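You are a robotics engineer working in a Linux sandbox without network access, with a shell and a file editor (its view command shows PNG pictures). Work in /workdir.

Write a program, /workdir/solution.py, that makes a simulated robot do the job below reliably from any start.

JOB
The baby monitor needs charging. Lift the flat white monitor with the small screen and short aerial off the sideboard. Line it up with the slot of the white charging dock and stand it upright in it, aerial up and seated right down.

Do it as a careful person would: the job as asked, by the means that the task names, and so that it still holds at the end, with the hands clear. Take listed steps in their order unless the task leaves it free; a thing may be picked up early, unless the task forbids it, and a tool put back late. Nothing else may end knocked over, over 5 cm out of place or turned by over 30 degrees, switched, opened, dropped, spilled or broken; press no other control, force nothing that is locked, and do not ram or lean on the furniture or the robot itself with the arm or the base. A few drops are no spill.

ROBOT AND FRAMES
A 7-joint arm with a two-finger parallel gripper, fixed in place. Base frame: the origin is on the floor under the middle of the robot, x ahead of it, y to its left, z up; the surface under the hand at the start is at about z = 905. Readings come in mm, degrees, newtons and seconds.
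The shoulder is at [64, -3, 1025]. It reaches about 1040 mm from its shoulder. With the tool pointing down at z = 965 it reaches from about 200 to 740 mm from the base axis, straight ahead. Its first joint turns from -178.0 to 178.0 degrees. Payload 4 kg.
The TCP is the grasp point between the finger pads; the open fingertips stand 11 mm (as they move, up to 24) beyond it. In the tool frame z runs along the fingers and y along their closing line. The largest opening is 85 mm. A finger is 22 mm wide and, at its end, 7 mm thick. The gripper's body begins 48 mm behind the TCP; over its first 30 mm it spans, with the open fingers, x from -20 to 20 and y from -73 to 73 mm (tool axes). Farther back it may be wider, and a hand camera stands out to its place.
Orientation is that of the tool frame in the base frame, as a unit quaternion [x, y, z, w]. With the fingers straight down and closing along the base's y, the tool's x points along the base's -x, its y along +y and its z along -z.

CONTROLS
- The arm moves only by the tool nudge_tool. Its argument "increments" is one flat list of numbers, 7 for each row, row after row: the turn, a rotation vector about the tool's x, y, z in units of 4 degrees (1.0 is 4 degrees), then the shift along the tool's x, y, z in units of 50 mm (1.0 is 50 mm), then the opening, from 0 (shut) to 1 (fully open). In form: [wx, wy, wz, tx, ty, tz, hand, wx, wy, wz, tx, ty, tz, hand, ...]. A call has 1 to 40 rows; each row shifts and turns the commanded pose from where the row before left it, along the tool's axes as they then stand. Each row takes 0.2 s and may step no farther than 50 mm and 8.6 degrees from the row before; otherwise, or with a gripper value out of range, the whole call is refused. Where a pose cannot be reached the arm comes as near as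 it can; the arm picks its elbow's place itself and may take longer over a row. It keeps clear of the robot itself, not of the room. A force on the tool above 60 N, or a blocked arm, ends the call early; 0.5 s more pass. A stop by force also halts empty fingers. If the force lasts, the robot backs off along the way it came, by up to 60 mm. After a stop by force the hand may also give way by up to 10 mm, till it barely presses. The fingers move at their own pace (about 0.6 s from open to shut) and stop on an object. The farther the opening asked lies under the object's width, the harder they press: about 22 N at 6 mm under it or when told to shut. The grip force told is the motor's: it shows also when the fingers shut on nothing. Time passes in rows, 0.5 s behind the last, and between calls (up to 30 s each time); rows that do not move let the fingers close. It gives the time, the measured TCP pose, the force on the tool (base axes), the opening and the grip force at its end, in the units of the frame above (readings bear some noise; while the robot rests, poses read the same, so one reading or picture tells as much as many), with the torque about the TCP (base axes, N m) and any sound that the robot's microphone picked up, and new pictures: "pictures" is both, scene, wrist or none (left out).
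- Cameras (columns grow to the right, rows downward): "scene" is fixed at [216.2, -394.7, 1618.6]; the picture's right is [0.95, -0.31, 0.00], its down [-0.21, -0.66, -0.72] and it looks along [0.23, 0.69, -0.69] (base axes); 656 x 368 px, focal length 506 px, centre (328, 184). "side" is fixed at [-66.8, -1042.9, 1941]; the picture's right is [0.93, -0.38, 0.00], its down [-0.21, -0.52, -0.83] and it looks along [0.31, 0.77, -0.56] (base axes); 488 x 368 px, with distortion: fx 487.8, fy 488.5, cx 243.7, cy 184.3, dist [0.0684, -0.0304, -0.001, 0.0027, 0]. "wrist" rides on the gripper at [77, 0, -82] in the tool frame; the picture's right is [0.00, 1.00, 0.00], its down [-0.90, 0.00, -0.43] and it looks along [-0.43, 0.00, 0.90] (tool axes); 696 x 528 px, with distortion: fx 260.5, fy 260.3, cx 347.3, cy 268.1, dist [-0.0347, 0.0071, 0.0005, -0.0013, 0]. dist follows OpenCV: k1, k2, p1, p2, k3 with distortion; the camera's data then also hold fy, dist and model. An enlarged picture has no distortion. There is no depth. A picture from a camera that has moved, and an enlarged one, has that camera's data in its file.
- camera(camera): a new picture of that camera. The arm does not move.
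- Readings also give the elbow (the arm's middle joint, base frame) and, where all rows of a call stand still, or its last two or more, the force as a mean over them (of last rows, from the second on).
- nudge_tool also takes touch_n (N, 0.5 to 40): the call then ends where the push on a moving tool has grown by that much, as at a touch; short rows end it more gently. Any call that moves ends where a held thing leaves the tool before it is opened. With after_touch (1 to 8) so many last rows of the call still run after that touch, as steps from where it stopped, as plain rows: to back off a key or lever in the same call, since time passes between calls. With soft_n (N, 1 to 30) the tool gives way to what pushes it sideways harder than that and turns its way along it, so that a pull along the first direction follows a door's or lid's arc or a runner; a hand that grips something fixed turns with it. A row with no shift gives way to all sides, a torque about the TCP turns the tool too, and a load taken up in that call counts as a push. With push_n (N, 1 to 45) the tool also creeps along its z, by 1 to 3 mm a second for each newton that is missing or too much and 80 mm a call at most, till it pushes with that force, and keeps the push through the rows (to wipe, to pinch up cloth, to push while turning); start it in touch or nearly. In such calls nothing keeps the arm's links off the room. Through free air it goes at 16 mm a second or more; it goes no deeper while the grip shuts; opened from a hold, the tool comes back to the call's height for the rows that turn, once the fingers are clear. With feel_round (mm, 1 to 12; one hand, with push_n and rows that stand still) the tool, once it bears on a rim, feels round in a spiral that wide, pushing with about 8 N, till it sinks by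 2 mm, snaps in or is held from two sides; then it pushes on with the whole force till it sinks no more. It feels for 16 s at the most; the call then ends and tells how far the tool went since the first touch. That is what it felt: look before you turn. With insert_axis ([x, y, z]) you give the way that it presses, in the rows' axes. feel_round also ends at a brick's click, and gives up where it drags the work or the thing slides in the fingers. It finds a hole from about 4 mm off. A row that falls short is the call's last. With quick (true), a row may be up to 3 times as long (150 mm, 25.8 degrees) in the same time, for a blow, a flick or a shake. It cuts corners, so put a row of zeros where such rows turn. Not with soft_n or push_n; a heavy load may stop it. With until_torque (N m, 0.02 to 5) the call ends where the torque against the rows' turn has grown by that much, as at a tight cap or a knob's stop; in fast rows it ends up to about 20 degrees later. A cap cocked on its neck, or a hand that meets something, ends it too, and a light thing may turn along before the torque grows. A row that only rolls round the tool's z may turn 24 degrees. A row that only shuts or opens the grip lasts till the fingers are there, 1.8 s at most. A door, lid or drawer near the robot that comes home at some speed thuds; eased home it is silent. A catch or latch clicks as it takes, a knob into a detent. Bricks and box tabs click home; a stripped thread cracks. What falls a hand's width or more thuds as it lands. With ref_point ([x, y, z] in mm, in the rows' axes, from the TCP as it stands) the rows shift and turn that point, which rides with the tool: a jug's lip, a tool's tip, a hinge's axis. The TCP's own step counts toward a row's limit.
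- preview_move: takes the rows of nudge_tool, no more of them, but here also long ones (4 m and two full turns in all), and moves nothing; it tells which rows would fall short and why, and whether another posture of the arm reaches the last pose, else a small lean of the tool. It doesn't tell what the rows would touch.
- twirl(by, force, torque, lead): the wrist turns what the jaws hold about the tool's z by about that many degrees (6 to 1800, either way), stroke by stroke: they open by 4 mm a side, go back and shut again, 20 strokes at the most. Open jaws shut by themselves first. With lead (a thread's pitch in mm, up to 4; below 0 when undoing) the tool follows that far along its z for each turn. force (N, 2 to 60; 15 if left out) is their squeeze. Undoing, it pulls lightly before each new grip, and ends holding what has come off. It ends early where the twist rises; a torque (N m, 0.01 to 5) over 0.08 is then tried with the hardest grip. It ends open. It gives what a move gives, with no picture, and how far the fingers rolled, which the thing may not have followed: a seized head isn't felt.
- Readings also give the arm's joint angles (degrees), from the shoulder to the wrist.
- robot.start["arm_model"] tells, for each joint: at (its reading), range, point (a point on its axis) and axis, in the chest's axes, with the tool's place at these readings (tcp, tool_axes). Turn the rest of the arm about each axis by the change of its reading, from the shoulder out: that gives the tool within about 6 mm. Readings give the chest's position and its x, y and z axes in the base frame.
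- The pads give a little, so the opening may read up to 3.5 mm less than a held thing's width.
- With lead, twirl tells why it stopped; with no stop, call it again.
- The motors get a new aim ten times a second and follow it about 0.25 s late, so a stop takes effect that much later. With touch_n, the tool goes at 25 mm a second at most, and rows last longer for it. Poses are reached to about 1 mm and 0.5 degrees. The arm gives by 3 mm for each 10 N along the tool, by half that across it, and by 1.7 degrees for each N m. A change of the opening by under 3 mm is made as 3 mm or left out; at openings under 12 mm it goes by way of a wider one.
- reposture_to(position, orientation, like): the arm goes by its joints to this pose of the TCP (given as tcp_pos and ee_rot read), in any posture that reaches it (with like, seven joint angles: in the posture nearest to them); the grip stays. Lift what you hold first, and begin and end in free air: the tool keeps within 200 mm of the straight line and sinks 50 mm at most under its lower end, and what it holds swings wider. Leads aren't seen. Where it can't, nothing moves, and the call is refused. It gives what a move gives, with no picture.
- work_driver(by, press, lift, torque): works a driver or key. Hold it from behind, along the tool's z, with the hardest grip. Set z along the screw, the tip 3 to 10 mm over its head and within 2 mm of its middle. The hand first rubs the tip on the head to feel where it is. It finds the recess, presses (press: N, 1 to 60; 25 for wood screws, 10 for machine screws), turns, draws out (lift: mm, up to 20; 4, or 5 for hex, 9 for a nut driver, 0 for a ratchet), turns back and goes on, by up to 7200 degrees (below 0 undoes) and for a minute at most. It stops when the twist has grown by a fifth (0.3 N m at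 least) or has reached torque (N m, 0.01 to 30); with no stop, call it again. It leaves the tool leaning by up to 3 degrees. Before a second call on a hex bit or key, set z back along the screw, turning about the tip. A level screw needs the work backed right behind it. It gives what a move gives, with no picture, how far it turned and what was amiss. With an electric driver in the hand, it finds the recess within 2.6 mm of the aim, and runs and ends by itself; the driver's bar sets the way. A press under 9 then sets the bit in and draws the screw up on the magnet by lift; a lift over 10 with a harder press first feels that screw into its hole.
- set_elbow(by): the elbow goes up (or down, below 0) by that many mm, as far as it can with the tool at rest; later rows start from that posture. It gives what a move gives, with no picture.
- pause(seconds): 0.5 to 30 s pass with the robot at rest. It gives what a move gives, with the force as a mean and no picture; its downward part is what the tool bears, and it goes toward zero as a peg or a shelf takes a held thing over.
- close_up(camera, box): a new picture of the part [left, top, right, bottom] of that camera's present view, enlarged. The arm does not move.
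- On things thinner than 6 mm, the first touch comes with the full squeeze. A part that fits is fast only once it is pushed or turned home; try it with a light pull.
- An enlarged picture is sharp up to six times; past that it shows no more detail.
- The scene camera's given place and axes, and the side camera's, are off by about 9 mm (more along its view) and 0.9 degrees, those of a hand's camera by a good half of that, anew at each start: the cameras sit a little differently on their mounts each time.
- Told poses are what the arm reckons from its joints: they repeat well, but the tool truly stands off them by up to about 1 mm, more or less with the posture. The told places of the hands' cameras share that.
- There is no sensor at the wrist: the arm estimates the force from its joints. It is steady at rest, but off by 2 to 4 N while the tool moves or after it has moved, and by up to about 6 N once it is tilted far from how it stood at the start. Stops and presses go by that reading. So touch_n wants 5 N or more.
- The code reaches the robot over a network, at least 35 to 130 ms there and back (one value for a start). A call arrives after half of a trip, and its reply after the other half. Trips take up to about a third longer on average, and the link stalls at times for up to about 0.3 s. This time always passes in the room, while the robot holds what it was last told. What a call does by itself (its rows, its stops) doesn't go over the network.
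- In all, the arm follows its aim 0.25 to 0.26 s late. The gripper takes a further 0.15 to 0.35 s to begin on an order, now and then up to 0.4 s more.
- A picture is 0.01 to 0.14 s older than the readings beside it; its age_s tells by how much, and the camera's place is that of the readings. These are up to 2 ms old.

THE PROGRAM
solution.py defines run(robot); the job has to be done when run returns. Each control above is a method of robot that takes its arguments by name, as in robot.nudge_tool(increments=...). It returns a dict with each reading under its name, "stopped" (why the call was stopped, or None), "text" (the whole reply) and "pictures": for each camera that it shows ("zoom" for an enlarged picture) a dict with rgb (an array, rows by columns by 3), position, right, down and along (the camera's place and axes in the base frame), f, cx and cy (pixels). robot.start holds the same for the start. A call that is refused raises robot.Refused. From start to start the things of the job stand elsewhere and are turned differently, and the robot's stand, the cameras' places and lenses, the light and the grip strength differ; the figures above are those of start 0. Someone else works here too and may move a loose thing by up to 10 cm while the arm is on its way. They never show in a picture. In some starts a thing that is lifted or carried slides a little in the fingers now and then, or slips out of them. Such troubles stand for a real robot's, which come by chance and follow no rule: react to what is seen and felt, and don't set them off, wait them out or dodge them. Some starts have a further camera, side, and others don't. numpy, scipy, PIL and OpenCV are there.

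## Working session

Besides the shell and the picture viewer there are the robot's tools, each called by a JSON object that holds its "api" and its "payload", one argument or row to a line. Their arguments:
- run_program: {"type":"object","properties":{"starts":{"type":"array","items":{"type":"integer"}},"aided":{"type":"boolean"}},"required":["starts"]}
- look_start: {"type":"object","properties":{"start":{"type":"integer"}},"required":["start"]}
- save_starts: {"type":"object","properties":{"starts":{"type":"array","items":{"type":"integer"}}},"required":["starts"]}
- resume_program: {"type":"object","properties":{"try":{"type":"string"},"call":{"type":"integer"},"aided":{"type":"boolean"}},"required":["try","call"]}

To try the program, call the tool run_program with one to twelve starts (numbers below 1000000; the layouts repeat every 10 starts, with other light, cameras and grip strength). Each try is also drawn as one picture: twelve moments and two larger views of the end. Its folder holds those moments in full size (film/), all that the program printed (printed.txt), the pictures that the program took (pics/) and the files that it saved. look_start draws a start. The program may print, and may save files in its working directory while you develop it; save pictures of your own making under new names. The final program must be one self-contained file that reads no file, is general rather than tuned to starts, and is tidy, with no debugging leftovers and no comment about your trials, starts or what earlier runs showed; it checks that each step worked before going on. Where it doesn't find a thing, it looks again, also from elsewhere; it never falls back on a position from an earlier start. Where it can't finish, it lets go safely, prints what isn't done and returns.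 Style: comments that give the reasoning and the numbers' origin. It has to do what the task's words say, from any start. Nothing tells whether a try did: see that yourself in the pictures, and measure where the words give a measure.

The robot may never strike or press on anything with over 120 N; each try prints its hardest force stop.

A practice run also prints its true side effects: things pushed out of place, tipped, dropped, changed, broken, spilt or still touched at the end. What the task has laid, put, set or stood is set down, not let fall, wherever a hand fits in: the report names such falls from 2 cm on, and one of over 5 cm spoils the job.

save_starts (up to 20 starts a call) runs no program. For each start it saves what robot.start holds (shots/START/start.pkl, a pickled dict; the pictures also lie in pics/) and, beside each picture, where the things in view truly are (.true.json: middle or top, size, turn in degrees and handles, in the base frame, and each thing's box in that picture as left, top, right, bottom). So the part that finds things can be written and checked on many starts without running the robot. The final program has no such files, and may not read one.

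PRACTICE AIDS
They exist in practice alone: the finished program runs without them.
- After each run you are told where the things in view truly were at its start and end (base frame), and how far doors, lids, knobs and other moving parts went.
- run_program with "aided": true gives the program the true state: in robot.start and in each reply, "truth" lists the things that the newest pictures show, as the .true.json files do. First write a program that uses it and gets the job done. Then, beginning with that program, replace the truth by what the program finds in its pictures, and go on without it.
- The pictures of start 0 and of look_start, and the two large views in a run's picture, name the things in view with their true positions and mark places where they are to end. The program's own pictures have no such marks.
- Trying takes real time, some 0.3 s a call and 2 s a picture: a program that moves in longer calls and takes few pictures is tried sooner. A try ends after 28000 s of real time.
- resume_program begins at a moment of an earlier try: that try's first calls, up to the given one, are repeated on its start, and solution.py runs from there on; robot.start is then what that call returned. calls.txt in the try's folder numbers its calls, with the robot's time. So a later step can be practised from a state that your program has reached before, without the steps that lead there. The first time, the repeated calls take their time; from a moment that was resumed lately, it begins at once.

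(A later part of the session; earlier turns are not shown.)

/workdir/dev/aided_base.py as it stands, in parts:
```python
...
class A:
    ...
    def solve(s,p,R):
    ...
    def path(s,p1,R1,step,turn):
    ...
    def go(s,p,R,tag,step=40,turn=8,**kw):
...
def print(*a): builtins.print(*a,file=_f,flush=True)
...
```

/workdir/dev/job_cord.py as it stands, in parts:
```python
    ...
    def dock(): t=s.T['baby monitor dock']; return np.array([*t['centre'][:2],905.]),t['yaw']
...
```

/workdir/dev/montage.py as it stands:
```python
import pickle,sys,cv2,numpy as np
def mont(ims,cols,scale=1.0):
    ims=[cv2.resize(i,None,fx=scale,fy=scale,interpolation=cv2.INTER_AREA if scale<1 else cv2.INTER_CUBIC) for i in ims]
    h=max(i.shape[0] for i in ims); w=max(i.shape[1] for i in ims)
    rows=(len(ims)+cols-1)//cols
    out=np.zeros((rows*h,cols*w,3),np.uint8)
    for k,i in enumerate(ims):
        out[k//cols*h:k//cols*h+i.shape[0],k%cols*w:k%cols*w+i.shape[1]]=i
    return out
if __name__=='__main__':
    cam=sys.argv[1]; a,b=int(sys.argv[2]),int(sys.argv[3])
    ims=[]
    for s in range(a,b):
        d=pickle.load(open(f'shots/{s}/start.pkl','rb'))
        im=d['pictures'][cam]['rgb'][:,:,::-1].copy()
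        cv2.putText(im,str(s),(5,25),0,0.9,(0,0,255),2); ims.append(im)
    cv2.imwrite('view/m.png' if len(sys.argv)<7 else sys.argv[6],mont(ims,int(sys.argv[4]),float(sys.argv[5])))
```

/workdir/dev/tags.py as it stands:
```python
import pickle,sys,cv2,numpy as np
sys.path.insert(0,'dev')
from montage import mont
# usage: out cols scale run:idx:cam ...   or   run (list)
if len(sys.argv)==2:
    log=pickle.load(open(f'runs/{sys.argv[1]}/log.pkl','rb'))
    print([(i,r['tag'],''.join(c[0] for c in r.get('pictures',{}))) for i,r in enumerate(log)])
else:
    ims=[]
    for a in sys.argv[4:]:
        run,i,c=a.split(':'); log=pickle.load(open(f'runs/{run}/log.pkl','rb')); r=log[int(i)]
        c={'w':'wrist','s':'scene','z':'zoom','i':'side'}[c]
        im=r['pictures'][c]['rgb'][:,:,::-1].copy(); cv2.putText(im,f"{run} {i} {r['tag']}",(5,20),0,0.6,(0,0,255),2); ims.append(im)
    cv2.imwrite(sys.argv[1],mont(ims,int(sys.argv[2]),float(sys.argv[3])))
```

```bash
cd /workdir; python3 dev/tags.py 004_start0; python3 - <<'E'
import pickle,glob,sys,cv2
sys.path.insert(0,'dev')
from montage import mont
ims=[]
for f in sorted(glob.glob('runs/004_*/log.pkl'))+['runs/003_start8/log.pkl']:
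    log=pickle.load(open(f,'rb'))
    for r in log:
        if r['tag']=='survey':
            im=r['pictures']['wrist']['rgb'][:,:,::-1].copy(); cv2.putText(im,f[5:-8],(5,20),0,.7,(0,0,255),2); ims.append(im)
            break
cv2.imwrite('view/a.png',mont(ims,4,.7))
print(len(ims))
E
cat runs/004_start0/printed.txt; cat shots/0/pics/*wrist*.true.json | head -80; ls shots/0/pics
```

```text
[(0, 'start', 'sws'), (1, 'repost', ''), (2, 'survey', 'sw'), (3, 'zoom_wrist', 'z'), (4, 'zoom_wrist', 'z'), (5, 'dockview', 'w'), (6, 'zoom_wrist', 'z'), (7, 'dockview', 'w'), (8, 'zoom_wrist', 'z'), (9, 'up', ''), (10, 'overmon', 'sw'), (11, 'zoom_wrist', 'z'), (12, 'pre', 'w'), (13, 'zoom_wrist', 'z'), (14, 'atgrasp', 'w'), (15, 'shut', 'w'), (16, 'zoom_wrist', 'z'), (17, 'lift', 'sw'), (18, 'zoom_wrist', 'z'), (19, 'zoom_scene', 'z'), (20, 'carry', 'sw'), (21, 'zoom_wrist', 'z'), (22, 'zoom_scene', 'z'), (23, 'hover', 'w'), (24, 'insert', 'w'), (25, 'zoom_wrist', 'z'), (26, 'open', 'w'), (27, 'away', 'sw'), (28, 'zoom_wrist', 'z'), (29, 'zoom_scene', 'z')]
11
grasp ('t', 0, 180)
shut 28.3 28.1 [ 0.2  0.2 23.8] tilt 0 foot 0.0 
lift 29.7 28.1 [ 1.8 -0.3 46.3] tilt 0 foot 28.0 
carry 31.7 28.1 [19.3  0.5 38. ] tilt 43 foot 28.0 
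hover 32.8 28.1 [23.9 -0.  34. ] tilt 55 foot 26.0 
insert 35.8 28.1 [26.   0.4 21. ] tilt 79 foot 23.0 
{"time_s": 0.0, "things": [{"name": "baby monitor", "centre": [576.0, 15.0, 972.0], "size": [76.0, 28.0, 135.0], "yaw": -51.0, "tilt": 0, "foot_top_z": [905.0, 1040.0], "box": [363, 305, 434, 420]}, {"name": "baby monitor dock", "top": [535.0, 162.0, 917.0], "size": [84.0, 34.0], "yaw": -73.0}, {"name": "baby monitor dock", "centre": [535.0, 162.0, 920.0], "size": [110.0, 90.0, 30.0], "yaw": -73.0, "tilt": 0, "foot_top_z": [905.0, 935.0], "box": [453, 260, 545, 326]}, {"name": "monitor dock cord", "centre": [684.0, 175.0, 934.0], "corners": [[631.0, 139.0, 913.0], [732.0, 195.0, 934.0], [741.0, 220.0, 1008.0], [579.0, 175.0, 910.0]], "top_z": 1015.0, "box": [458, 324, 500, 383]}, {"name": "monitor dock plug", "centre": [742.0, 219.0, 1045.0], "size": [48.0, 48.0, 22.0], "yaw": -45.0, "tilt": 90, "foot_top_z": [1021.0, 1069.0], "box": [564, 479, 577, 519]}, {"name": "monitor dock socket switch", "centre": [780.0, 195.0, 1065.0], "handles": [[778.0, 192.0, 1064.0]], "moves": "turns", "axis": [0.71, -0.71, 0.0], "pivot": [781.0, 196.0, 1065.0], "now": 20.0, "shut_open": [0.0, 20.0]}]}000_scene.json
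000_scene.png
000_scene.true.json
000_side.json
000_side.png
000_side.true.json
000_wrist.json
000_wrist.png
000_wrist.true.json
```

View /workdir/view/a.png

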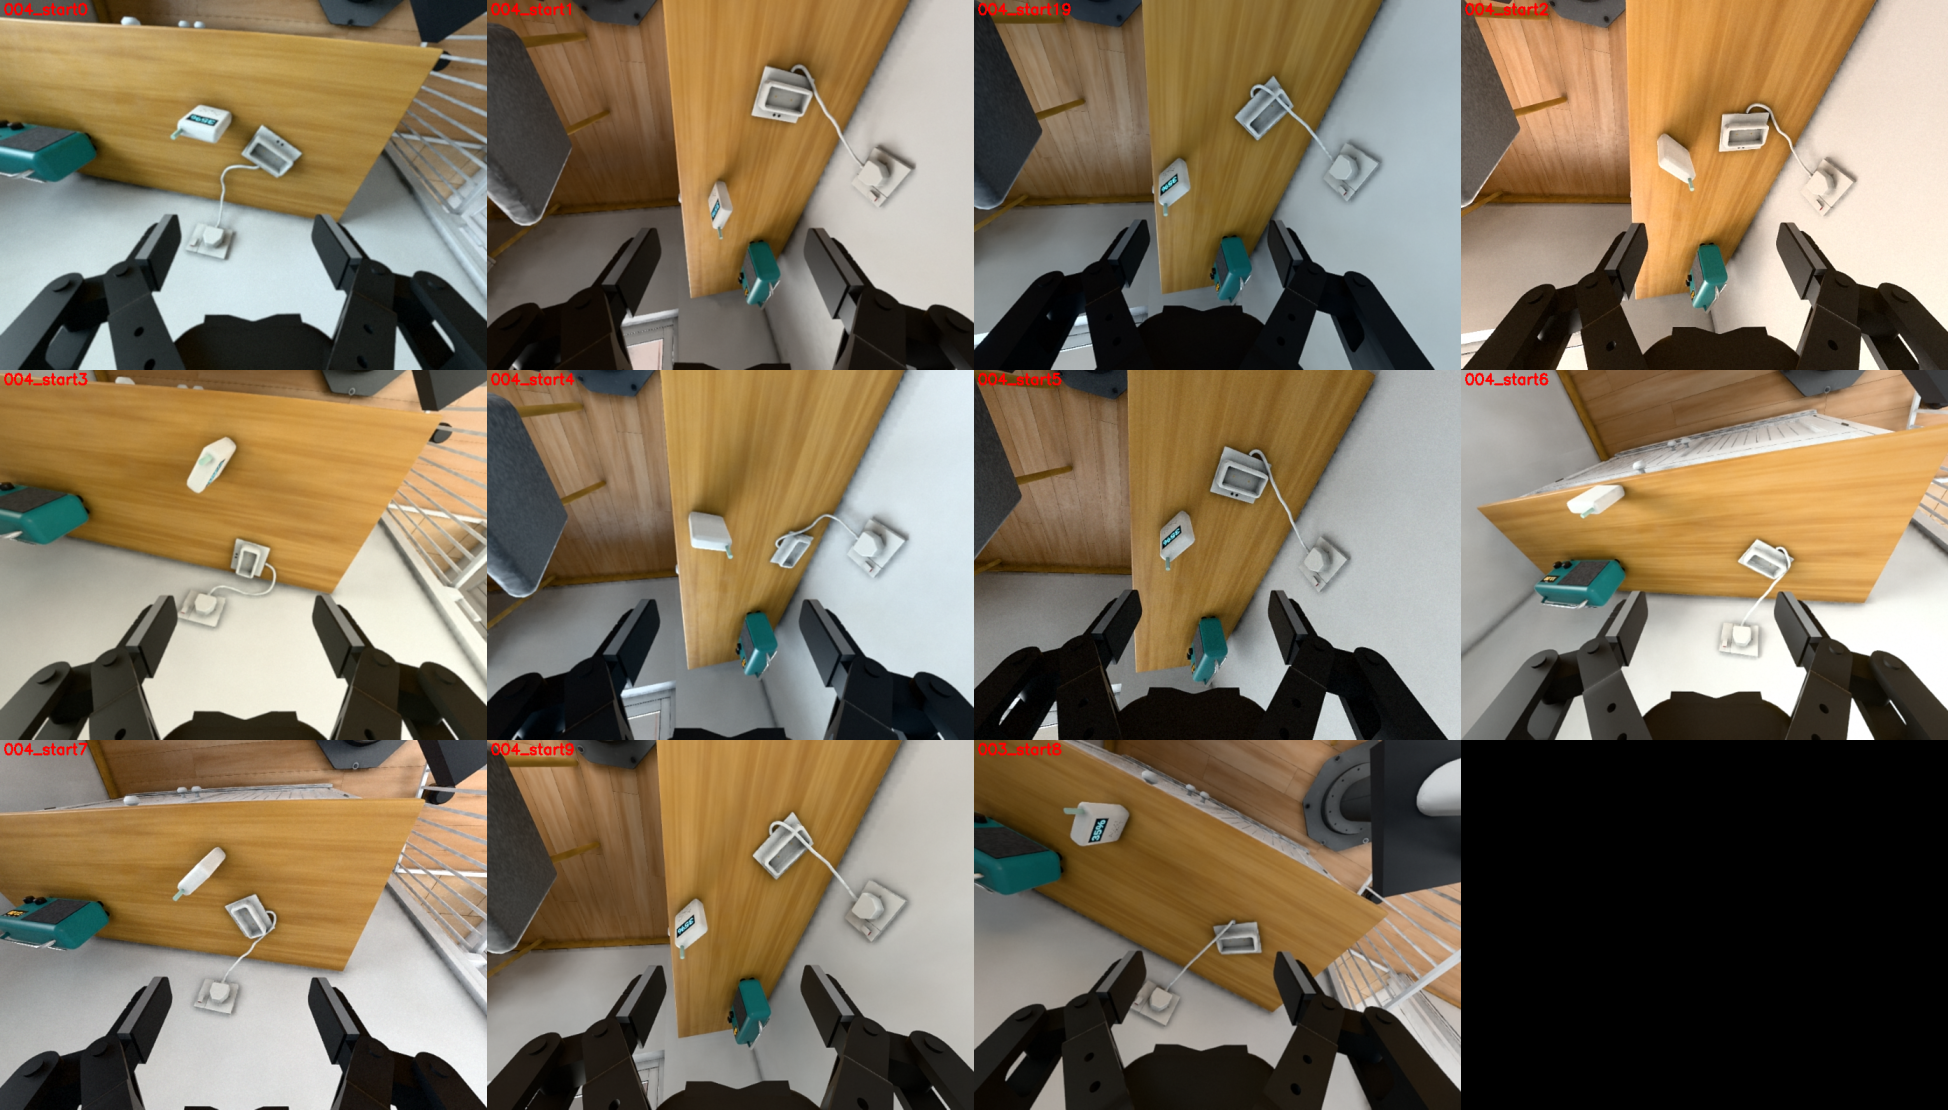

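```bash
cd /workdir; python3 dev/tags.py 004_start4;python3 dev/tags.py 004_start2; python3 dev/tags.py 004_start5; python3 dev/tags.py view/a.png 4 0.7 004_start0:10:w 004_start0:15:w 004_start0:17:w 004_start0:20:w 004_start4:10:w 004_start4:15:w 004_start4:20:w 004_start4:24:w 004_start2:15:w 004_start2:20:w 004_start2:24:w 004_start2:27:w
```

```text
[(0, 'start', 'sws'), (1, 'repost', ''), (2, 'survey', 'sw'), (3, 'zoom_wrist', 'z'), (4, 'zoom_wrist', 'z'), (5, 'dockview', 'w'), (6, 'zoom_wrist', 'z'), (7, 'dockview', 'w'), (8, 'zoom_wrist', 'z'), (9, 'up', ''), (10, 'overmon', 'sw'), (11, 'zoom_wrist', 'z'), (12, 'pre', 'w'), (13, 'zoom_wrist', 'z'), (14, 'atgrasp', 'w'), (15, 'shut', 'w'), (16, 'zoom_wrist', 'z'), (17, 'lift', 'sw'), (18, 'zoom_wrist', 'z'), (19, 'zoom_scene', 'z'), (20, 'carry', 'sw'), (21, 'zoom_wrist', 'z'), (22, 'zoom_scene', 'z'), (23, 'hover', 'w'), (24, 'insert', 'w'), (25, 'zoom_wrist', 'z'), (26, 'open', 'w'), (27, 'away', 'sw'), (28, 'zoom_wrist', 'z'), (29, 'zoom_scene', 'z')]
[(0, 'start', 'sws'), (1, 'repost', ''), (2, 'survey', 'sw'), (3, 'zoom_wrist', 'z'), (4, 'zoom_wrist', 'z'), (5, 'dockview', 'w'), (6, 'zoom_wrist', 'z'), (7, 'dockview', 'w'), (8, 'zoom_wrist', 'z'), (9, 'up', ''), (10, 'overmon', 'sw'), (11, 'zoom_wrist', 'z'), (12, 'pre', 'w'), (13, 'zoom_wrist', 'z'), (14, 'atgrasp', 'w'), (15, 'shut', 'w'), (16, 'zoom_wrist', 'z'), (17, 'lift', 'sw'), (18, 'zoom_wrist', 'z'), (19, 'zoom_scene', 'z'), (20, 'carry', 'sw'), (21, 'zoom_wrist', 'z'), (22, 'zoom_scene', 'z'), (23, 'hover', 'w'), (24, 'insert', 'w'), (25, 'zoom_wrist', 'z'), (26, 'open', 'w'), (27, 'away', 'sw'), (28, 'zoom_wrist', 'z'), (29, 'zoom_scene', 'z')]
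[(0, 'start', 'sws'), (1, 'repost', ''), (2, 'survey', 'sw'), (3, 'zoom_wrist', 'z'), (4, 'zoom_wrist', 'z'), (5, 'dockview', 'w'), (6, 'zoom_wrist', 'z'), (7, 'dockview', 'w'), (8, 'zoom_wrist', 'z'), (9, 'overmon', 'sw'), (10, 'zoom_wrist', 'z'), (11, 'pre', 'w'), (12, 'zoom_wrist', 'z'), (13, 'atgrasp', 'w'), (14, 'shut', 'w'), (15, 'zoom_wrist', 'z'), (16, 'lift', 'sw'), (17, 'zoom_wrist', 'z'), (18, 'zoom_scene', 'z'), (19, 'carry', 'sw'), (20, 'zoom_wrist', 'z'), (21, 'zoom_scene', 'z'), (22, 'hover', 'w'), (23, 'insert', 'w'), (24, 'zoom_wrist', 'z'), (25, 'open', 'w'), (26, 'away', 'sw'), (27, 'zoom_wrist', 'z'), (28, 'zoom_scene', 'z')]
```

View /workdir/view/a.png

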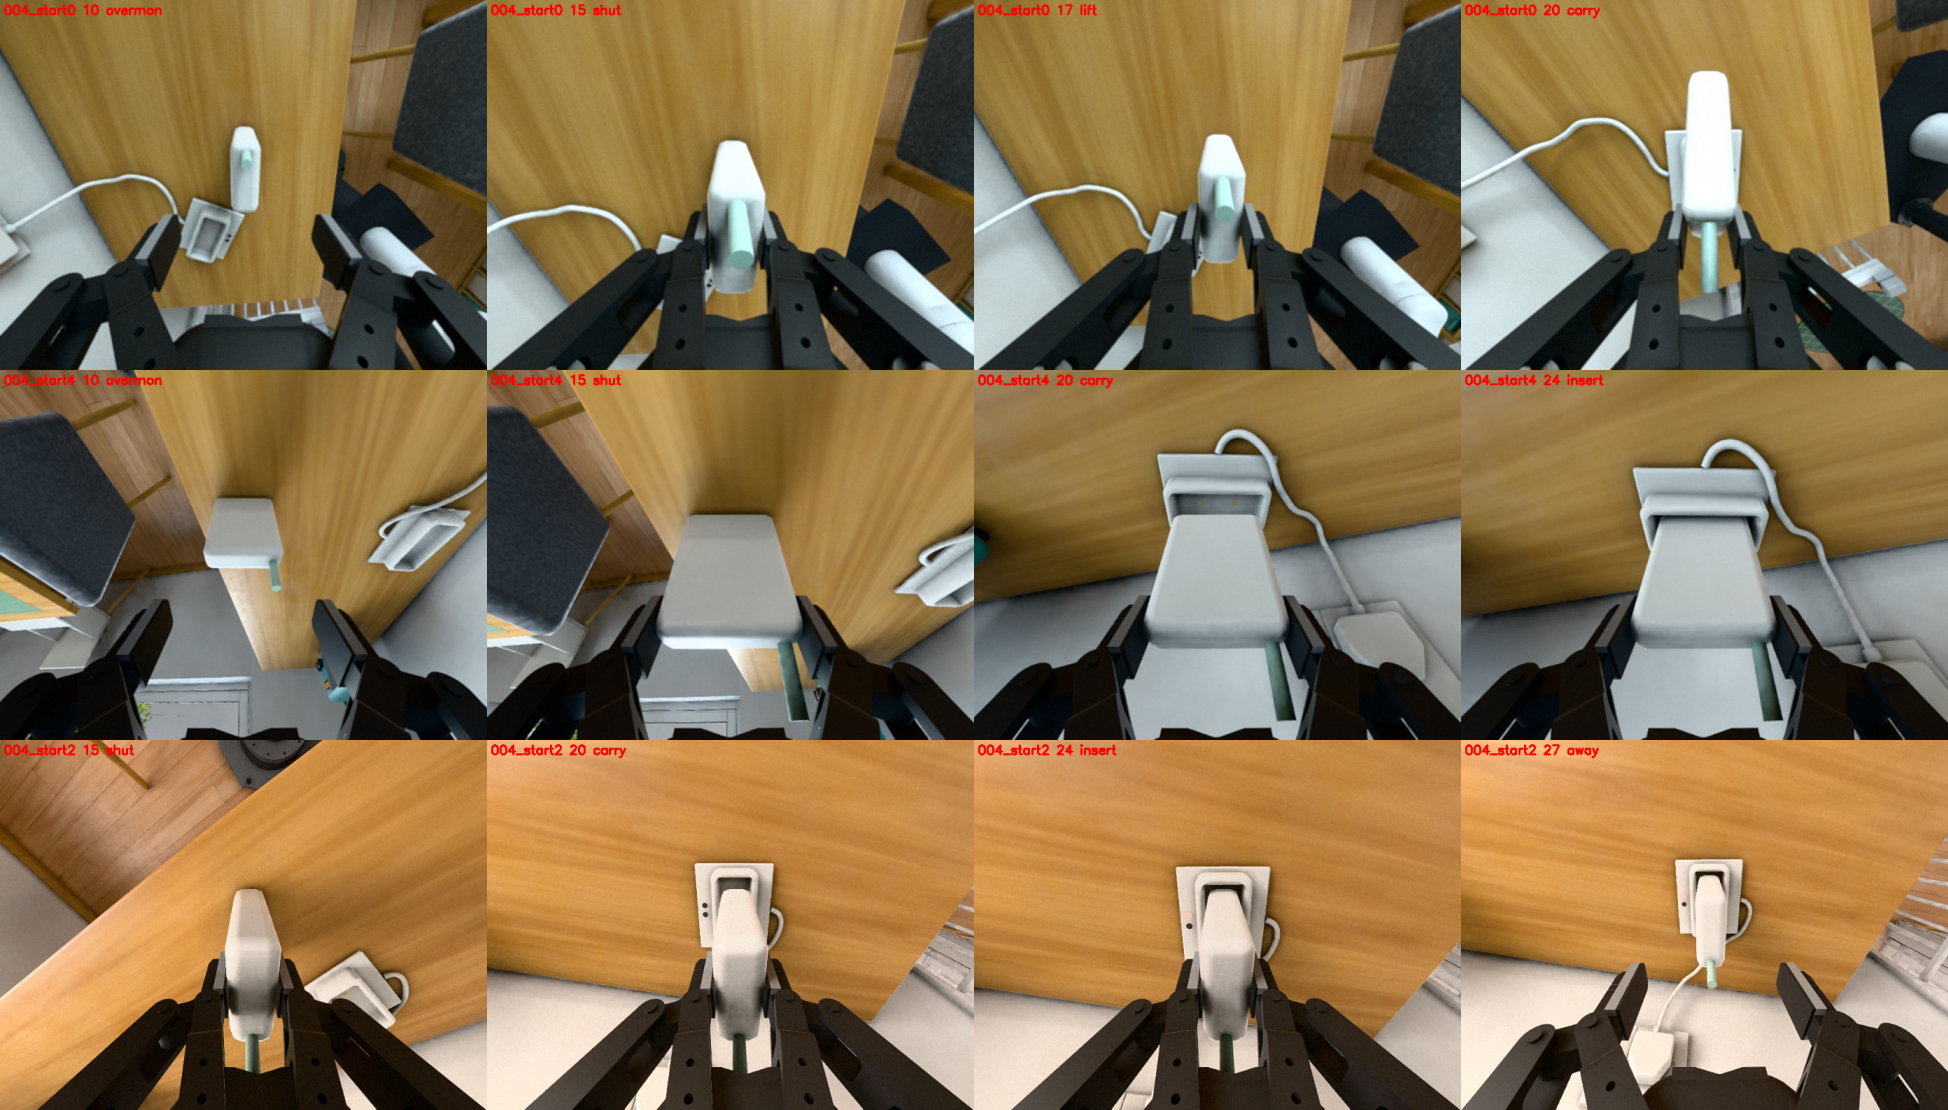

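```bash
mkdir -p /workdir/src; cd /workdir; cat > src/a_head.py <<'E'
"""Stand the baby monitor in its charging dock.

The hand camera finds both things by their white outlines on the wood and is calibrated on the
dock. A grip is chosen that suits both places. The monitor is carried low, is watched in the
fingers all the way, is lowered into the slot by touch and is measured once more after letting go.
Whatever goes wrong leads back to looking for the monitor and planning anew.

Lengths are in mm and angles in degrees. A pose is a 4 x 4 matrix in the base frame.
"""
import itertools

import cv2
import numpy as np
from scipy.ndimage import map_coordinates
from scipy.spatial.transform import Rotation

TOP = 905.0  # the sideboard's top, from the task
X, Y, Z = np.eye(3)


# ------------------------------------------------------------------------------------------ poses

def shift(vector):
    pose = np.eye(4)
    pose[:3, 3] = vector
    return pose


def turn(vector):
    """The rotation about a vector, by its length in degrees."""
    pose = np.eye(4)
    pose[:3, :3] = cv2.Rodrigues(np.radians(vector, dtype=float))[0]
    return pose


def turn_of(pose):
    return np.degrees(cv2.Rodrigues(pose[:3, :3])[0].ravel())


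def invert(pose):
    return np.linalg.inv(pose)


def apply(pose, points):
    return np.asarray(points) @ pose[:3, :3].T + pose[:3, 3]


def norm(vectors):
    return np.linalg.norm(vectors, axis=-1)


def bearing(vector):
    return np.degrees(np.arctan2(vector[1], vector[0]))


def angle(a, b):
    return np.degrees(np.arctan2(norm(np.cross(a, b)), a @ b))


def on_top(x, y, yaw):
    return shift([x, y, TOP]) @ turn(yaw * Z)


DOWN = turn(180 * Y)  # the tool with its fingers down and its camera towards -x


# ----------------------------------------------------------------------------------------- shapes

def rounded_box(half_x, half_y, height, radius):
    """Points that span a box with rounded edges, standing on the origin."""
    half = np.array([half_x, half_y, height / 2])
    ways = np.array([way for way in itertools.product((0, 1), repeat=3) if any(way)])
    corner = half - radius + radius * ways / norm(ways)[:, None]
    return np.vstack([corner * s for s in itertools.product((-1, 1), repeat=3)]) + half[2] * Z


def ring(half_x, half_y, radius, height):
    """Points that span a level rectangle with rounded corners."""
    arc = np.radians([0, 30, 60, 90])
    corner = np.c_[np.cos(arc), np.sin(arc)] * radius + [half_x - radius, half_y - radius]
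    flat = np.vstack([corner * s for s in itertools.product((-1, 1), repeat=2)])
    return np.c_[flat, np.full(len(flat), height)]


class Thing:
    """A thing as convex white parts, with the poses in which it can rest on the origin."""

    def __init__(self, name, parts, block, rests):
        self.name, self.parts, self.rests = name, parts, rests
        self.points = np.vstack(parts)
        self.middle = np.array([0, 0, block[2] / 2])
        # Points on the edges of a block somewhat smaller and of one somewhat larger than the thing.
        grid = np.array(list(itertools.product((-1, -0.4, 0.4, 1), repeat=3)))
        edges = grid[(np.abs(grid) == 1).sum(axis=1) >= 2]
        self.within = self.middle + edges * (np.array(block) / 2 - 7)
        self.around = self.middle + edges * (np.array(block) / 2 + [9, 9, 3])


# The sizes are those of the two products, measured in enlarged pictures. Each has its origin in
# the middle of its underside, x along its width and its front (screen, lamps) towards -y.
BODY = rounded_box(38, 14, 105, 7.5)
AERIAL = np.vstack([ring(4, 4, 4, 101), ring(4, 4, 4, 135)]) + 28 * X
STANDING = np.eye(4)
LYING = shift([0, 52.5, 14]) @ turn(90 * X)
ON_SIDE = shift([-52.5, 0, 38]) @ turn(90 * Y)
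MONITOR = Thing("monitor", [BODY, AERIAL], (76, 28, 105), [STANDING, LYING, ON_SIDE])

RIM, SEAT = 30.0, 12.0  # heights of the dock's rim and of its slot's floor; the slot is 84 x 34
PLATE = rounded_box(55.3, 45.3, 8, 2.4)
COLLAR = np.vstack([ring(50.5, 25, 7.5, 8), ring(50.5, 25, 7.5, RIM - 3), ring(47.5, 22, 4.5, RIM)])
LAMPS = np.array([[-6, -36, 8.5], [6, -36, 8.5]])
DOCK = Thing("dock", [PLATE, COLLAR], (110, 90, 20), [STANDING])
E
cat > src/b_vision.py <<'E'


# ----------------------------------------------------------------------------------------- vision

def white_of(picture):
    """The colour of white under this light: wood has little blue, so the bluest pixels are white."""
    rgb = cv2.blur(picture["rgb"], (5, 5)).reshape(-1, 3).astype(float)
    white = np.median(rgb[rgb[:, 2] >= np.percentile(rgb[:, 2], 95)], axis=0)
    return white / white[2]


class View:
    """A picture as maps that depend little on the light, with the camera that took it.

    `mount` is how the camera truly sits, seen from where it is said to sit.
    """

    def __init__(self, picture, white, mount):
        rgb = cv2.GaussianBlur(picture["rgb"].astype(np.float32), (0, 0), 0.8) / white
        rgb /= max(np.percentile(rgb[::4, ::4].min(axis=2), 98), 1)
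        red, green, self.blue = np.moveaxis(rgb + 0.06, 2, 0)  # the offset calms the dark parts
        self.light = rgb.mean(axis=2)
        self.warm = np.log(red / self.blue)  # white 0, wood 1.2, wood with a glare on it 0.5
        self.cool = np.log(green / red)  # wood below 0, white 0, the mint aerial 0.2, teal over 0.5
        self.wood = np.clip((self.warm - 0.3) / 0.3, 0, 1)
        self.white = (1 - self.wood) * (self.light > 0.25)
        self.told = shift(picture["position"])
        self.told[:3, :3] = np.transpose([picture["right"], picture["down"], picture["along"]])
        self.mount = mount
        self.focal = np.array([picture["f"], picture.get("fy", picture["f"])])
        self.centre = np.array([picture["cx"], picture["cy"]]) - 0.5  # told from the pixel's corner
        self.lens = picture.get("dist", np.zeros(5))
        self.size = np.array(rgb.shape[1::-1])

    @property
    def camera(self):
        return self.told @ self.mount

    def project(self, points):
        seen = apply(invert(self.camera), points)
        flat = seen[..., :2] / np.maximum(seen[..., 2:], 1)
        r2 = np.minimum((flat ** 2).sum(axis=-1, keepdims=True), 3)
        return flat * (1 + self.lens[0] * r2 + self.lens[1] * r2 ** 2) * self.focal + self.centre

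    def scale(self, point):
        """Pixels to the millimetre at a point."""
        return self.focal[0] / max(apply(invert(self.camera), point)[2], 30)

    def shows(self, pixels):
        return ((pixels >= 0) & (pixels <= self.size - 1)).all(axis=-1)

    def read(self, chart, pixels, outside=0.0):
        return map_coordinates(chart, [pixels[..., 1], pixels[..., 0]], order=1, cval=outside)

    def at(self, chart, points):
        return self.read(chart, self.project(points))


class Outline:
    """Evenly spaced points on the outline of a convex part in a view, with outward normals."""

    def __init__(self, view, part, pose):
        pixels = view.project(apply(pose, part))
        hull = cv2.convexHull(pixels.astype(np.float32), returnPoints=False)[:, 0]
        after = np.roll(hull, -1)
        sides = pixels[after] - pixels[hull]
        self.corners = pixels[hull]
        self.facing = sides[:, ::-1] * [1, -1] / np.maximum(norm(sides), 1e-6)[:, None]
        run = np.r_[0, np.cumsum(norm(sides))]
        step = 2.5 * view.scale(apply(pose, part.mean(axis=0)))
        where = np.interp(np.arange(0, run[-1], step)[:400], run, np.arange(len(run)))
        side, share = where.astype(int) % len(hull), where[:, None] % 1
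        self.points = part[hull[side]] * (1 - share) + part[after[side]] * share
        self.pixels = view.project(apply(pose, self.points))
        self.normals = self.facing[side]

    def covers(self, pixels):
        return ((pixels[:, None] - self.corners) * self.facing).sum(axis=2).max(axis=1) < 2


def free_outline(view, thing, pose, others):
    """The outline points of a thing that are in the picture and not on another white part."""
    outlines = [Outline(view, part, pose) for part in thing.parts]
    covers = [Outline(view, part, place) for other, place in others for part in other.parts]
    found = []
    for outline in outlines:
        keep = view.shows(outline.pixels)
        for cover in outlines + covers:
            if cover is not outline:
                keep &= ~cover.covers(outline.pixels)
        found.append((outline.points[keep], outline.pixels[keep], outline.normals[keep]))
    return [np.vstack(column) for column in zip(*found)]


def find_edges(view, pixels, normals, reach):
    """How far along each normal the step from white to wood lies (pixels; nan where none does)."""
    steps = np.arange(-int(reach) - 3, int(reach) + 4)
    warm = view.read(view.warm, pixels[:, None] + normals[:, None] * steps[:, None], np.nan)
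    rise, steps = np.nan_to_num(warm[:, 4:] - warm[:, :-4]), steps[2:-2]
    peak = rise.max(axis=1, keepdims=True)
    near = np.abs(steps - steps[rise.argmax(axis=1), None]) <= 3
    weight = np.maximum(rise - peak / 2, 0) * near
    offset = weight @ steps / np.maximum(weight.sum(axis=1), 1e-9)
    # The black fingers are as grey as the white things, so the inner side must also be bright.
    bright = view.read(view.light, pixels + normals * (offset[:, None] - 3)) > 0.3
    return np.where((peak[:, 0] > 0.25) & bright, offset, np.nan)


def match(view, thing, pose, others=()):
    """The shares of the outline that lie on an edge, and that have wood on their inner side."""
    _, pixels, normals = free_outline(view, thing, pose, others)
    if len(pixels) < 20:
        return 0.0, 0.0
    scale = view.scale(apply(pose, thing.middle))
    close = max(1.2 * scale, 1.0)
    hits = np.abs(find_edges(view, pixels, normals, 2 * close)) < close
    inner = pixels - normals * max(3 * scale, 2.5)
    misses = (view.read(view.wood, inner) > 0.9) & (view.read(view.light, inner) > 0.25)
    return hits.mean(), misses.mean()


def merit(view, thing, pose, others=()):
    hits, misses = match(view, thing, pose, others)
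    return hits - 3 * misses


# The ways in which a fit may move a thing, as rows of [shift, turn] that are all about as likely.
FREE = 10 * np.eye(6)
ON_TOP = FREE[[0, 1, 5]]
# The task gives the error of the hand camera's mount as about 5 mm, more along its view, and 0.5 deg.
MOUNT_ERROR = np.array([5, 5, 8, 0.5, 0.5, 0.5])
WIDE, NARROW = (14, 9, 5, 3, 2, 1.5), (5, 3, 2, 1.5)


def fit(views, thing, pose, ways, others=(), reaches=WIDE, calibrate=False):
    """Move a thing until its outline lies on the edges in all the views, and give its pose.

    With `calibrate`, the camera's mount is fitted along with it and is left in the views.
    """
    middle = apply(pose, thing.middle)

    def posed(values):
        move = values[:len(ways)] @ ways
        if calibrate:
            error = values[len(ways):] * MOUNT_ERROR
            for view in views:
                view.mount = shift(error[:3]) @ turn(error[3:])
        return shift(middle + move[:3]) @ turn(move[3:]) @ shift(-middle) @ pose

    def gaps(values, edges):
        place = posed(values)
        return np.concatenate([((view.project(apply(place, points)) - pixels) * normals).sum(axis=1)
                               for view, points, pixels, normals in edges])

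    values = np.zeros(len(ways) + 6 * calibrate)
    unit = np.eye(len(values))
    for reach in reaches:
        edges, place = [], posed(values)
        for view in views:
            points, pixels, normals = free_outline(view, thing, place, others)
            scale = view.scale(middle)
            offsets = find_edges(view, pixels, normals, reach * scale)
            keep = np.isfinite(offsets)
            pixels = pixels + normals * offsets[:, None]
            edges.append((view, points[keep], pixels[keep], normals[keep] / scale))
        for _ in range(4):
            gap = gaps(values, edges)
            slopes = np.array([gaps(values + 1e-3 * step, edges) - gap for step in unit]) / 1e-3
            weighted = slopes / (1 + (4 * gap / reach) ** 2)  # stray edges count for little
            prior = reach / 4  # holds what the edges leave open
            values -= np.linalg.solve(weighted @ slopes.T + prior * unit, weighted @ gap + prior * values)
    return posed(values)


def guesses(view, thing, others=(), count=4):
    """The likeliest resting poses of a thing in a wide view: white within, wood around."""
    grid = np.arange(-600, 600, 8.0)
    spots = np.stack(np.meshgrid(grid, grid, [0.0]), axis=-1).reshape(-1, 3)
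    camera = view.camera
    spots += np.r_[(camera[:3, 3] + 300 * camera[:3, 2])[:2], TOP]
    plain = 1 - view.wood
    taken = view.white.copy()
    for other, place in others:
        for part in other.parts:
            cv2.fillConvexPoly(taken, Outline(view, part, place).corners.round().astype(np.int32), 0.3)
    woody = cv2.blur(view.wood, (81, 81))
    found = []
    for rest in thing.rests:
        pixels = view.project(spots + apply(rest, thing.middle))
        near = spots[(view.read(plain, pixels) > 0.5) & (view.read(woody, pixels) > 0.15)]
        poses = [turn(yaw * Z) @ rest for yaw in range(0, 180, 15)]
        scores = np.array([view.at(view.wood, near[:, None] + apply(pose, thing.around)).mean(axis=1)
                           + 2 * view.at(taken, near[:, None] + apply(pose, thing.within)).mean(axis=1)
                           for pose in poses])
        for _ in range(count * (len(near) > 0)):
            yaw, spot = np.unravel_index(scores.argmax(), scores.shape)
            found.append(shift(near[spot]) @ poses[yaw])
            scores[:, norm(near - near[spot]) < 35] = -1
    return found


def face_right_way(view, thing, pose):
    """The outline is the same after a half turn; the aerial or the lamps tell which is right.

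    Gives the pose and how plainly the mark was seen (over 1 is plain).
    """
    if thing is MONITOR:
        flips = [shift(thing.middle) @ turn(180 * axis) @ shift(-thing.middle) for axis in (0 * X, X, Y, Z)]
        stalk = np.linspace([28, 0, 110], [28, 0, 132], 12)
        marks = [np.percentile(view.at(view.cool, apply(pose @ flip, stalk)), 60) / 0.08 for flip in flips]
    else:
        flips = [np.eye(4), turn(180 * Z)]
        marks = [view.at(view.light, apply(pose @ flip, LAMPS * [4, 1, 1])).mean()
                 / max(view.at(view.light, apply(pose @ flip, LAMPS)).min(), 0.1) / 1.5 for flip in flips]
    return pose @ flips[np.argmax(marks)], max(marks)
E
cat > dev/lib.py <<'E'
import pickle,glob,sys,os,time,cv2,numpy as np
np.set_printoptions(precision=2,suppress=True,linewidth=190)
sys.path.insert(0,'/workdir/dev')
from montage import mont
for _f in sorted(glob.glob('/workdir/src/[a-e]_*.py')): exec(compile(open(_f).read(),_f,'exec'))
def load(run): return pickle.load(open(f'/workdir/runs/{run}/log.pkl','rb'))
def truth(r,T=None):
    T=dict(T or {})
    for t in r.get('truth',[]) if isinstance(r,dict) else r:
        if t['name']=='baby monitor':
            T['m']=shift([*t['centre'][:2],t['centre'][2]-67.5])@turn(t['yaw']*Z); T['mt']=t
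        if t['name']=='baby monitor dock': T['d']=on_top(*(t.get('centre') or t['top'])[:2],t['yaw'])
    return T
def tool_of(r):
    T=shift(r['tcp_pos']); T[:3,:3]=Rotation.from_quat(r['ee_rot']).as_matrix(); return T
def err(P,T,sym=False):
    D=invert(T)@P
    if sym and D[0,0]<0: D=D@turn(180*Z)
    return np.r_[D[:3,3],turn_of(D)]
def draw(pic,view,items,txt=''):
    im=pic['rgb'][:,:,::-1].copy()
    for k,(th,P) in enumerate(items):
        for part in th.parts:
            cv2.polylines(im,[np.round(Outline(view,part,P).corners*16).astype(np.int32)],True,[(0,0,255),(255,0,0),(0,160,0),(255,0,255)][k%4],1,cv2.LINE_AA,4)
    cv2.putText(im,txt,(5,20),0,.6,(0,0,255),2)
    return im
E
cat > dev/t_search.py <<'E'
exec(open('/workdir/dev/lib.py').read())
for run in [f[5:-8] for f in sorted(glob.glob('runs/004_*/log.pkl'))]+['003_start8']:
    log=load(run); T={}
    for r in log:
        T=truth(r,T)
        if r['tag']=='survey': break
    for cam in ('wrist','scene'):
        pic=r['pictures'][cam] if cam=='wrist' else log[0]['pictures'][cam]; w=white_of(pic); v=View(pic,w,np.eye(4))
        for th,k in ((DOCK,'d'),(MONITOR,'m')):
            t0=time.time(); G=guesses(v,th); t1=time.time()
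            out=[]
            for i,g in enumerate(G):
                p=fit([v],th,g,FREE[[0,1,2,5]]); e=err(p,T[k],True)
                out.append((merit(v,th,p),i,norm(e[:3])<45 and norm(e[3:])<15))
            out.sort(reverse=True)
            print(run,cam,k,f'{t1-t0:.1f} {time.time()-t1:.1f}',' '.join(f"{m:.2f}#{i}{'*' if ok else ''}" for m,i,ok in out[:5]))
E
python3 dev/t_search.py
```

```text
004_start0 wrist d 0.2 0.0 0.96#0* 0.37#1 0.27#2 0.26#3
004_start0 wrist m 0.4 0.1 0.62#0* 0.34#5 0.28#7 0.24#4 0.22#1
004_start0 scene d 0.1 0.0 0.33#1 0.27#3 0.26#0 -0.13#2
004_start0 scene m 0.4 0.1 0.58#0* 0.40#9 0.35#11 0.27#7 0.26#4
004_start1 wrist d 0.2 0.0 0.87#0* 0.23#2 0.01#1 0.00#3
004_start1 wrist m 0.5 0.1 0.57#1* 0.39#0 0.24#8 0.24#3 0.18#10
004_start1 scene d 0.1 0.0 0.86#0* 0.00#1 -0.36#3 -0.58#2
004_start1 scene m 0.3 0.1 0.48#0* 0.41#5 0.30#4 0.30#9 0.29#2
004_start19 wrist d 0.2 0.0 0.90#0* 0.81#3 0.20#2 0.00#1
004_start19 wrist m 0.5 0.1 0.56#1* 0.42#6 0.42#10 0.32#11 0.24#3
004_start19 scene d 0.1 0.0 0.85#0* 0.19#2 0.19#3 -0.18#1
004_start19 scene m 0.2 0.1 0.49#0* 0.28#10 0.27#11 0.23#7 0.22#6
004_start2 wrist d 0.2 0.0 0.93#0* 0.25#3 0.17#1 0.05#2
004_start2 wrist m 0.7 0.1 0.99#0* 0.27#6 0.25#2 0.12#3 0.10#4
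004_start2 scene d 0.1 0.0 0.86#0* 0.30#1 0.25#2 0.19#3
004_start2 scene m 0.4 0.1 0.80#0* 0.52#4 0.22#6 0.19#9 0.17#5
004_start3 wrist d 0.2 0.0 0.74#0* 0.26#2 0.25#3 -0.76#1
004_start3 wrist m 0.4 0.1 0.55#4 0.36#0* 0.34#8 0.33#6 0.17#10
004_start3 scene d 0.1 0.0 0.90#0* 0.25#1 0.23#3 0.23#2
004_start3 scene m 0.2 0.1 0.57#4 0.48#5 0.48#0* 0.23#7 0.22#11
004_start4 wrist d 0.2 0.0 0.77#0* 0.43#2 0.16#1 -0.71#3
004_start4 wrist m 0.6 0.1 0.98#0* 0.30#4 0.27#6 0.23#2 0.22#11
004_start4 scene d 0.1 0.0 0.30#0 0.12#3 0.09#2 0.08#1
004_start4 scene m 0.2 0.1 0.96#0* 0.46#9 0.45#11 0.44#1 0.42#8
004_start5 wrist d 0.2 0.0 0.87#0* 0.47#1 0.39#3 0.28#2
004_start5 wrist m 0.6 0.1 0.63#0* 0.29#11 0.28#7 0.28#10 0.25#6
004_start5 scene d 0.1 0.0 0.85#0* 0.34#1 0.29#2 0.25#3
004_start5 scene m 0.4 0.1 0.60#0* 0.35#4 0.25#3 0.22#2 0.21#9
004_start6 wrist d 0.2 0.0 0.60#0* 0.37#3 0.00#1 -0.41#2
004_start6 wrist m 0.7 0.1 1.00#0* 0.54#11 0.54#10 0.51#9 0.51#2
004_start6 scene d 0.2 0.0 0.14#0 0.13#1 0.13#3 0.12#2
004_start6 scene m 0.5 0.1 1.00#0* 0.40#11 0.36#3 0.31#10 0.29#2
004_start7 wrist d 0.2 0.0 0.82#0* 0.43#1 0.26#2 0.23#3
004_start7 wrist m 0.5 0.1 0.50#0* 0.40#5 0.34#8 0.33#6 0.27#4
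004_start7 scene d 0.1 0.0 0.78#0* 0.24#3 0.01#2* -0.11#1
004_start7 scene m 0.4 0.1 0.74#0* 0.41#9 0.35#10 0.25#5 0.24#3
004_start9 wrist d 0.2 0.0 0.90#0* 0.80#1 0.21#3 0.15#2
004_start9 wrist m 0.5 0.1 0.57#0* 0.43#5 0.42#11 0.38#10 0.30#3
004_start9 scene d 0.1 0.0 0.91#0* 0.53#3 0.06#1 -0.03#2
004_start9 scene m 0.2 0.1 0.46#7 0.38#3* 0.38#0* 0.27#5 0.26#1
003_start8 wrist d 0.3 0.0 0.92#0* 0.42#1 0.37#3 0.20#2
003_start8 wrist m 0.8 0.1 0.40#10 0.35#8 0.35#11 0.34#9 0.28#5
003_start8 scene d 0.1 0.0 0.94#0* 0.32#2 0.31#1 0.14#3
003_start8 scene m 0.2 0.1 0.69#4 0.40#0 0.40#9 0.38#1 0.36#10
```

```bash
cd /workdir; cat > dev/t_search.py <<'E'
exec(open('/workdir/dev/lib.py').read())
ims=[]
for run in [f[5:-8] for f in sorted(glob.glob('runs/004_*/log.pkl'))]+['003_start8']:
    log=load(run); T={}
    for r in log:
        T=truth(r,T)
        if r['tag']=='survey': break
    for cam in ('wrist','scene'):
        pic=r['pictures'][cam] if cam=='wrist' else log[0]['pictures'][cam]; w=white_of(pic); v=View(pic,w,np.eye(4))
        for th,k in ((DOCK,'d'),(MONITOR,'m')):
            t0=time.time(); G=guesses(v,th); t1=time.time()
            out=[]
            for i,g in enumerate(G):
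                p=fit([v],th,g,FREE[[0,1,2,5]]); p,mark=face_right_way(v,th,p); p=fit([v],th,p,FREE[[0,1,2,5]]); e=err(p,T[k],True)
                out.append((merit(v,th,p),i,norm(e[:3])<45 and norm(e[3:])<15,mark,p))
            out.sort(reverse=True)
            print(run,cam,k,' '.join(f"{m:.2f}#{i}{'*' if ok else ''}({mk:.1f})" for m,i,ok,mk,_ in out[:4]))
            if k=='m' and not out[0][2]: ims.append(draw(pic,v,[(th,g) for g in G[:4]],run))
cv2.imwrite('view/a.png',mont(ims,2,1.3))
E
python3 dev/t_search.py
```

```text
004_start0 wrist d 0.96#0*(1.5) 0.37#1(1.8) 0.28#2(0.7) 0.26#3(0.7)
004_start0 wrist m 0.91#0*(1.7) 0.42#1(-0.1) 0.34#5(-0.5) 0.27#7(-0.0)
004_start0 scene d 0.34#1(0.7) 0.29#0(0.7) 0.27#3(0.7) 0.11#2(0.7)
004_start0 scene m 0.82#0*(1.5) 0.55#4(-0.8) 0.41#1(0.2) 0.39#2(0.1)
004_start1 wrist d 0.87#0*(1.7) 0.22#2(0.7) 0.01#1(0.7) 0.00#3(0.9)
004_start1 wrist m 0.94#1*(1.1) 0.65#8(0.6) 0.32#10(-0.2) 0.32#0(-0.1)
004_start1 scene d 0.85#0*(1.0) -0.06#1(0.7) -0.11#2(0.6) -0.19#3(0.8)
004_start1 scene m 0.98#0*(1.6) 0.41#5(-0.4) 0.30#6(-0.3) 0.30#9(-0.3)
004_start19 wrist d 0.89#0*(0.6) 0.74#3(0.7) 0.20#2(0.7) 0.00#1(0.8)
004_start19 wrist m 0.94#1*(1.9) 0.43#6(-0.8) 0.39#10(-0.4) 0.38#9(-0.4)
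004_start19 scene d 0.85#0*(0.6) 0.19#2(0.7) 0.19#3(0.7) -0.16#1(0.7)
004_start19 scene m 0.97#0*(1.9) 0.24#10(-0.3) 0.24#11(-0.3) 0.23#7(-0.2)
004_start2 wrist d 0.93#0*(0.9) 0.24#3(0.7) 0.17#1(0.7) -0.29#2(0.7)
004_start2 wrist m 0.98#0*(1.2) 0.29#6(-0.6) 0.27#2(11.1) 0.26#11(-0.9)
004_start2 scene d 0.86#0*(0.7) 0.30#1(0.8) 0.25#2(0.7) 0.20#3(0.9)
004_start2 scene m 0.80#0*(1.1) 0.50#4(-2.4) 0.22#6(-0.0) 0.21#10(0.0)
004_start3 wrist d 0.74#0*(0.9) 0.26#2(0.7) 0.24#3(0.7) -0.24#1(0.7)
004_start3 wrist m 0.70#0*(1.8) 0.55#4(-0.0) 0.41#8(0.1) 0.34#6(-0.1)
004_start3 scene d 0.90#0*(0.7) 0.32#1(0.7) 0.23#3(0.7) 0.22#2(0.7)
004_start3 scene m 1.00#0*(1.5) 0.55#4(-1.8) 0.43#5(0.0) 0.42#10(0.1)
004_start4 wrist d 0.76#0*(0.7) 0.41#2(0.7) 0.15#1(0.8) -0.69#3(0.7)
004_start4 wrist m 0.98#0*(1.8) 0.28#6(-0.4) 0.27#4(-2.4) 0.26#9(0.9)
004_start4 scene d 0.32#0(0.7) 0.12#3(0.7) 0.07#1(0.7) 0.05#2(0.7)
004_start4 scene m 0.96#0*(0.9) 0.47#11(-0.1) 0.46#1(-0.0) 0.44#9(-0.1)
004_start5 wrist d 0.87#0*(2.4) 0.47#1(0.7) 0.39#3(0.7) 0.31#2(0.7)
004_start5 wrist m 0.97#0*(2.1) 0.39#5(-0.5) 0.28#7(-0.5) 0.28#11(-0.1)
004_start5 scene d 0.85#0*(1.3) 0.35#1(1.4) 0.29#2(1.2) 0.25#3(1.5)
004_start5 scene m 0.97#0*(1.5) 0.25#9(-0.2) 0.24#3(-0.8) 0.24#2(-0.9)
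004_start6 wrist d 0.60#0*(0.6) 0.38#3(0.7) 0.14#2(0.7) 0.01#1(0.7)
004_start6 wrist m 1.00#0*(1.6) 0.63#8(0.0) 0.62#10(-0.2) 0.57#9(-0.3)
004_start6 scene d 0.15#0(0.7) 0.13#3(0.7) 0.13#1(0.7) 0.13#2(0.7)
004_start6 scene m 1.00#0*(1.3) 0.37#11(-0.5) 0.36#3(-0.5) 0.31#10(-0.3)
004_start7 wrist d 0.82#0*(0.7) 0.43#1(0.7) 0.26#2(0.7) 0.23#3(0.7)
004_start7 wrist m 0.49#0*(1.9) 0.40#5(-0.2) 0.32#6(-0.2) 0.31#4(-1.6)
004_start7 scene d 0.78#0*(1.9) 0.25#3(0.7) 0.04#1(1.9) 0.01#2*(0.5)
004_start7 scene m 0.99#0*(1.5) 0.38#9(-0.3) 0.33#10(-0.2) 0.31#4(-1.3)
004_start9 wrist d 0.90#0*(0.7) 0.71#1(0.7) 0.15#3(0.7) 0.15#2(0.7)
004_start9 wrist m 0.96#0*(2.0) 0.43#9(0.1) 0.43#5(-0.2) 0.40#11(-0.1)
004_start9 scene d 0.91#0*(0.8) 0.53#3(0.7) 0.06#1(0.7) -0.03#2(1.3)
004_start9 scene m 0.88#3*(1.0) 0.87#0*(1.0) 0.46#7(-0.5) 0.36#10(-0.4)
003_start8 wrist d 0.92#0*(0.9) 0.41#1(1.0) 0.38#3(0.7) 0.22#2(0.6)
003_start8 wrist m 0.62#11(-0.1) 0.48#8(0.4) 0.46#10(0.0) 0.37#0(0.6)
003_start8 scene d 0.92#0*(1.2) 0.32#2(0.7) 0.31#1(0.7) 0.14#3(0.7)
003_start8 scene m 0.69#4(-0.3) 0.39#9(0.2) 0.38#10(0.2) 0.37#0(0.1)
```

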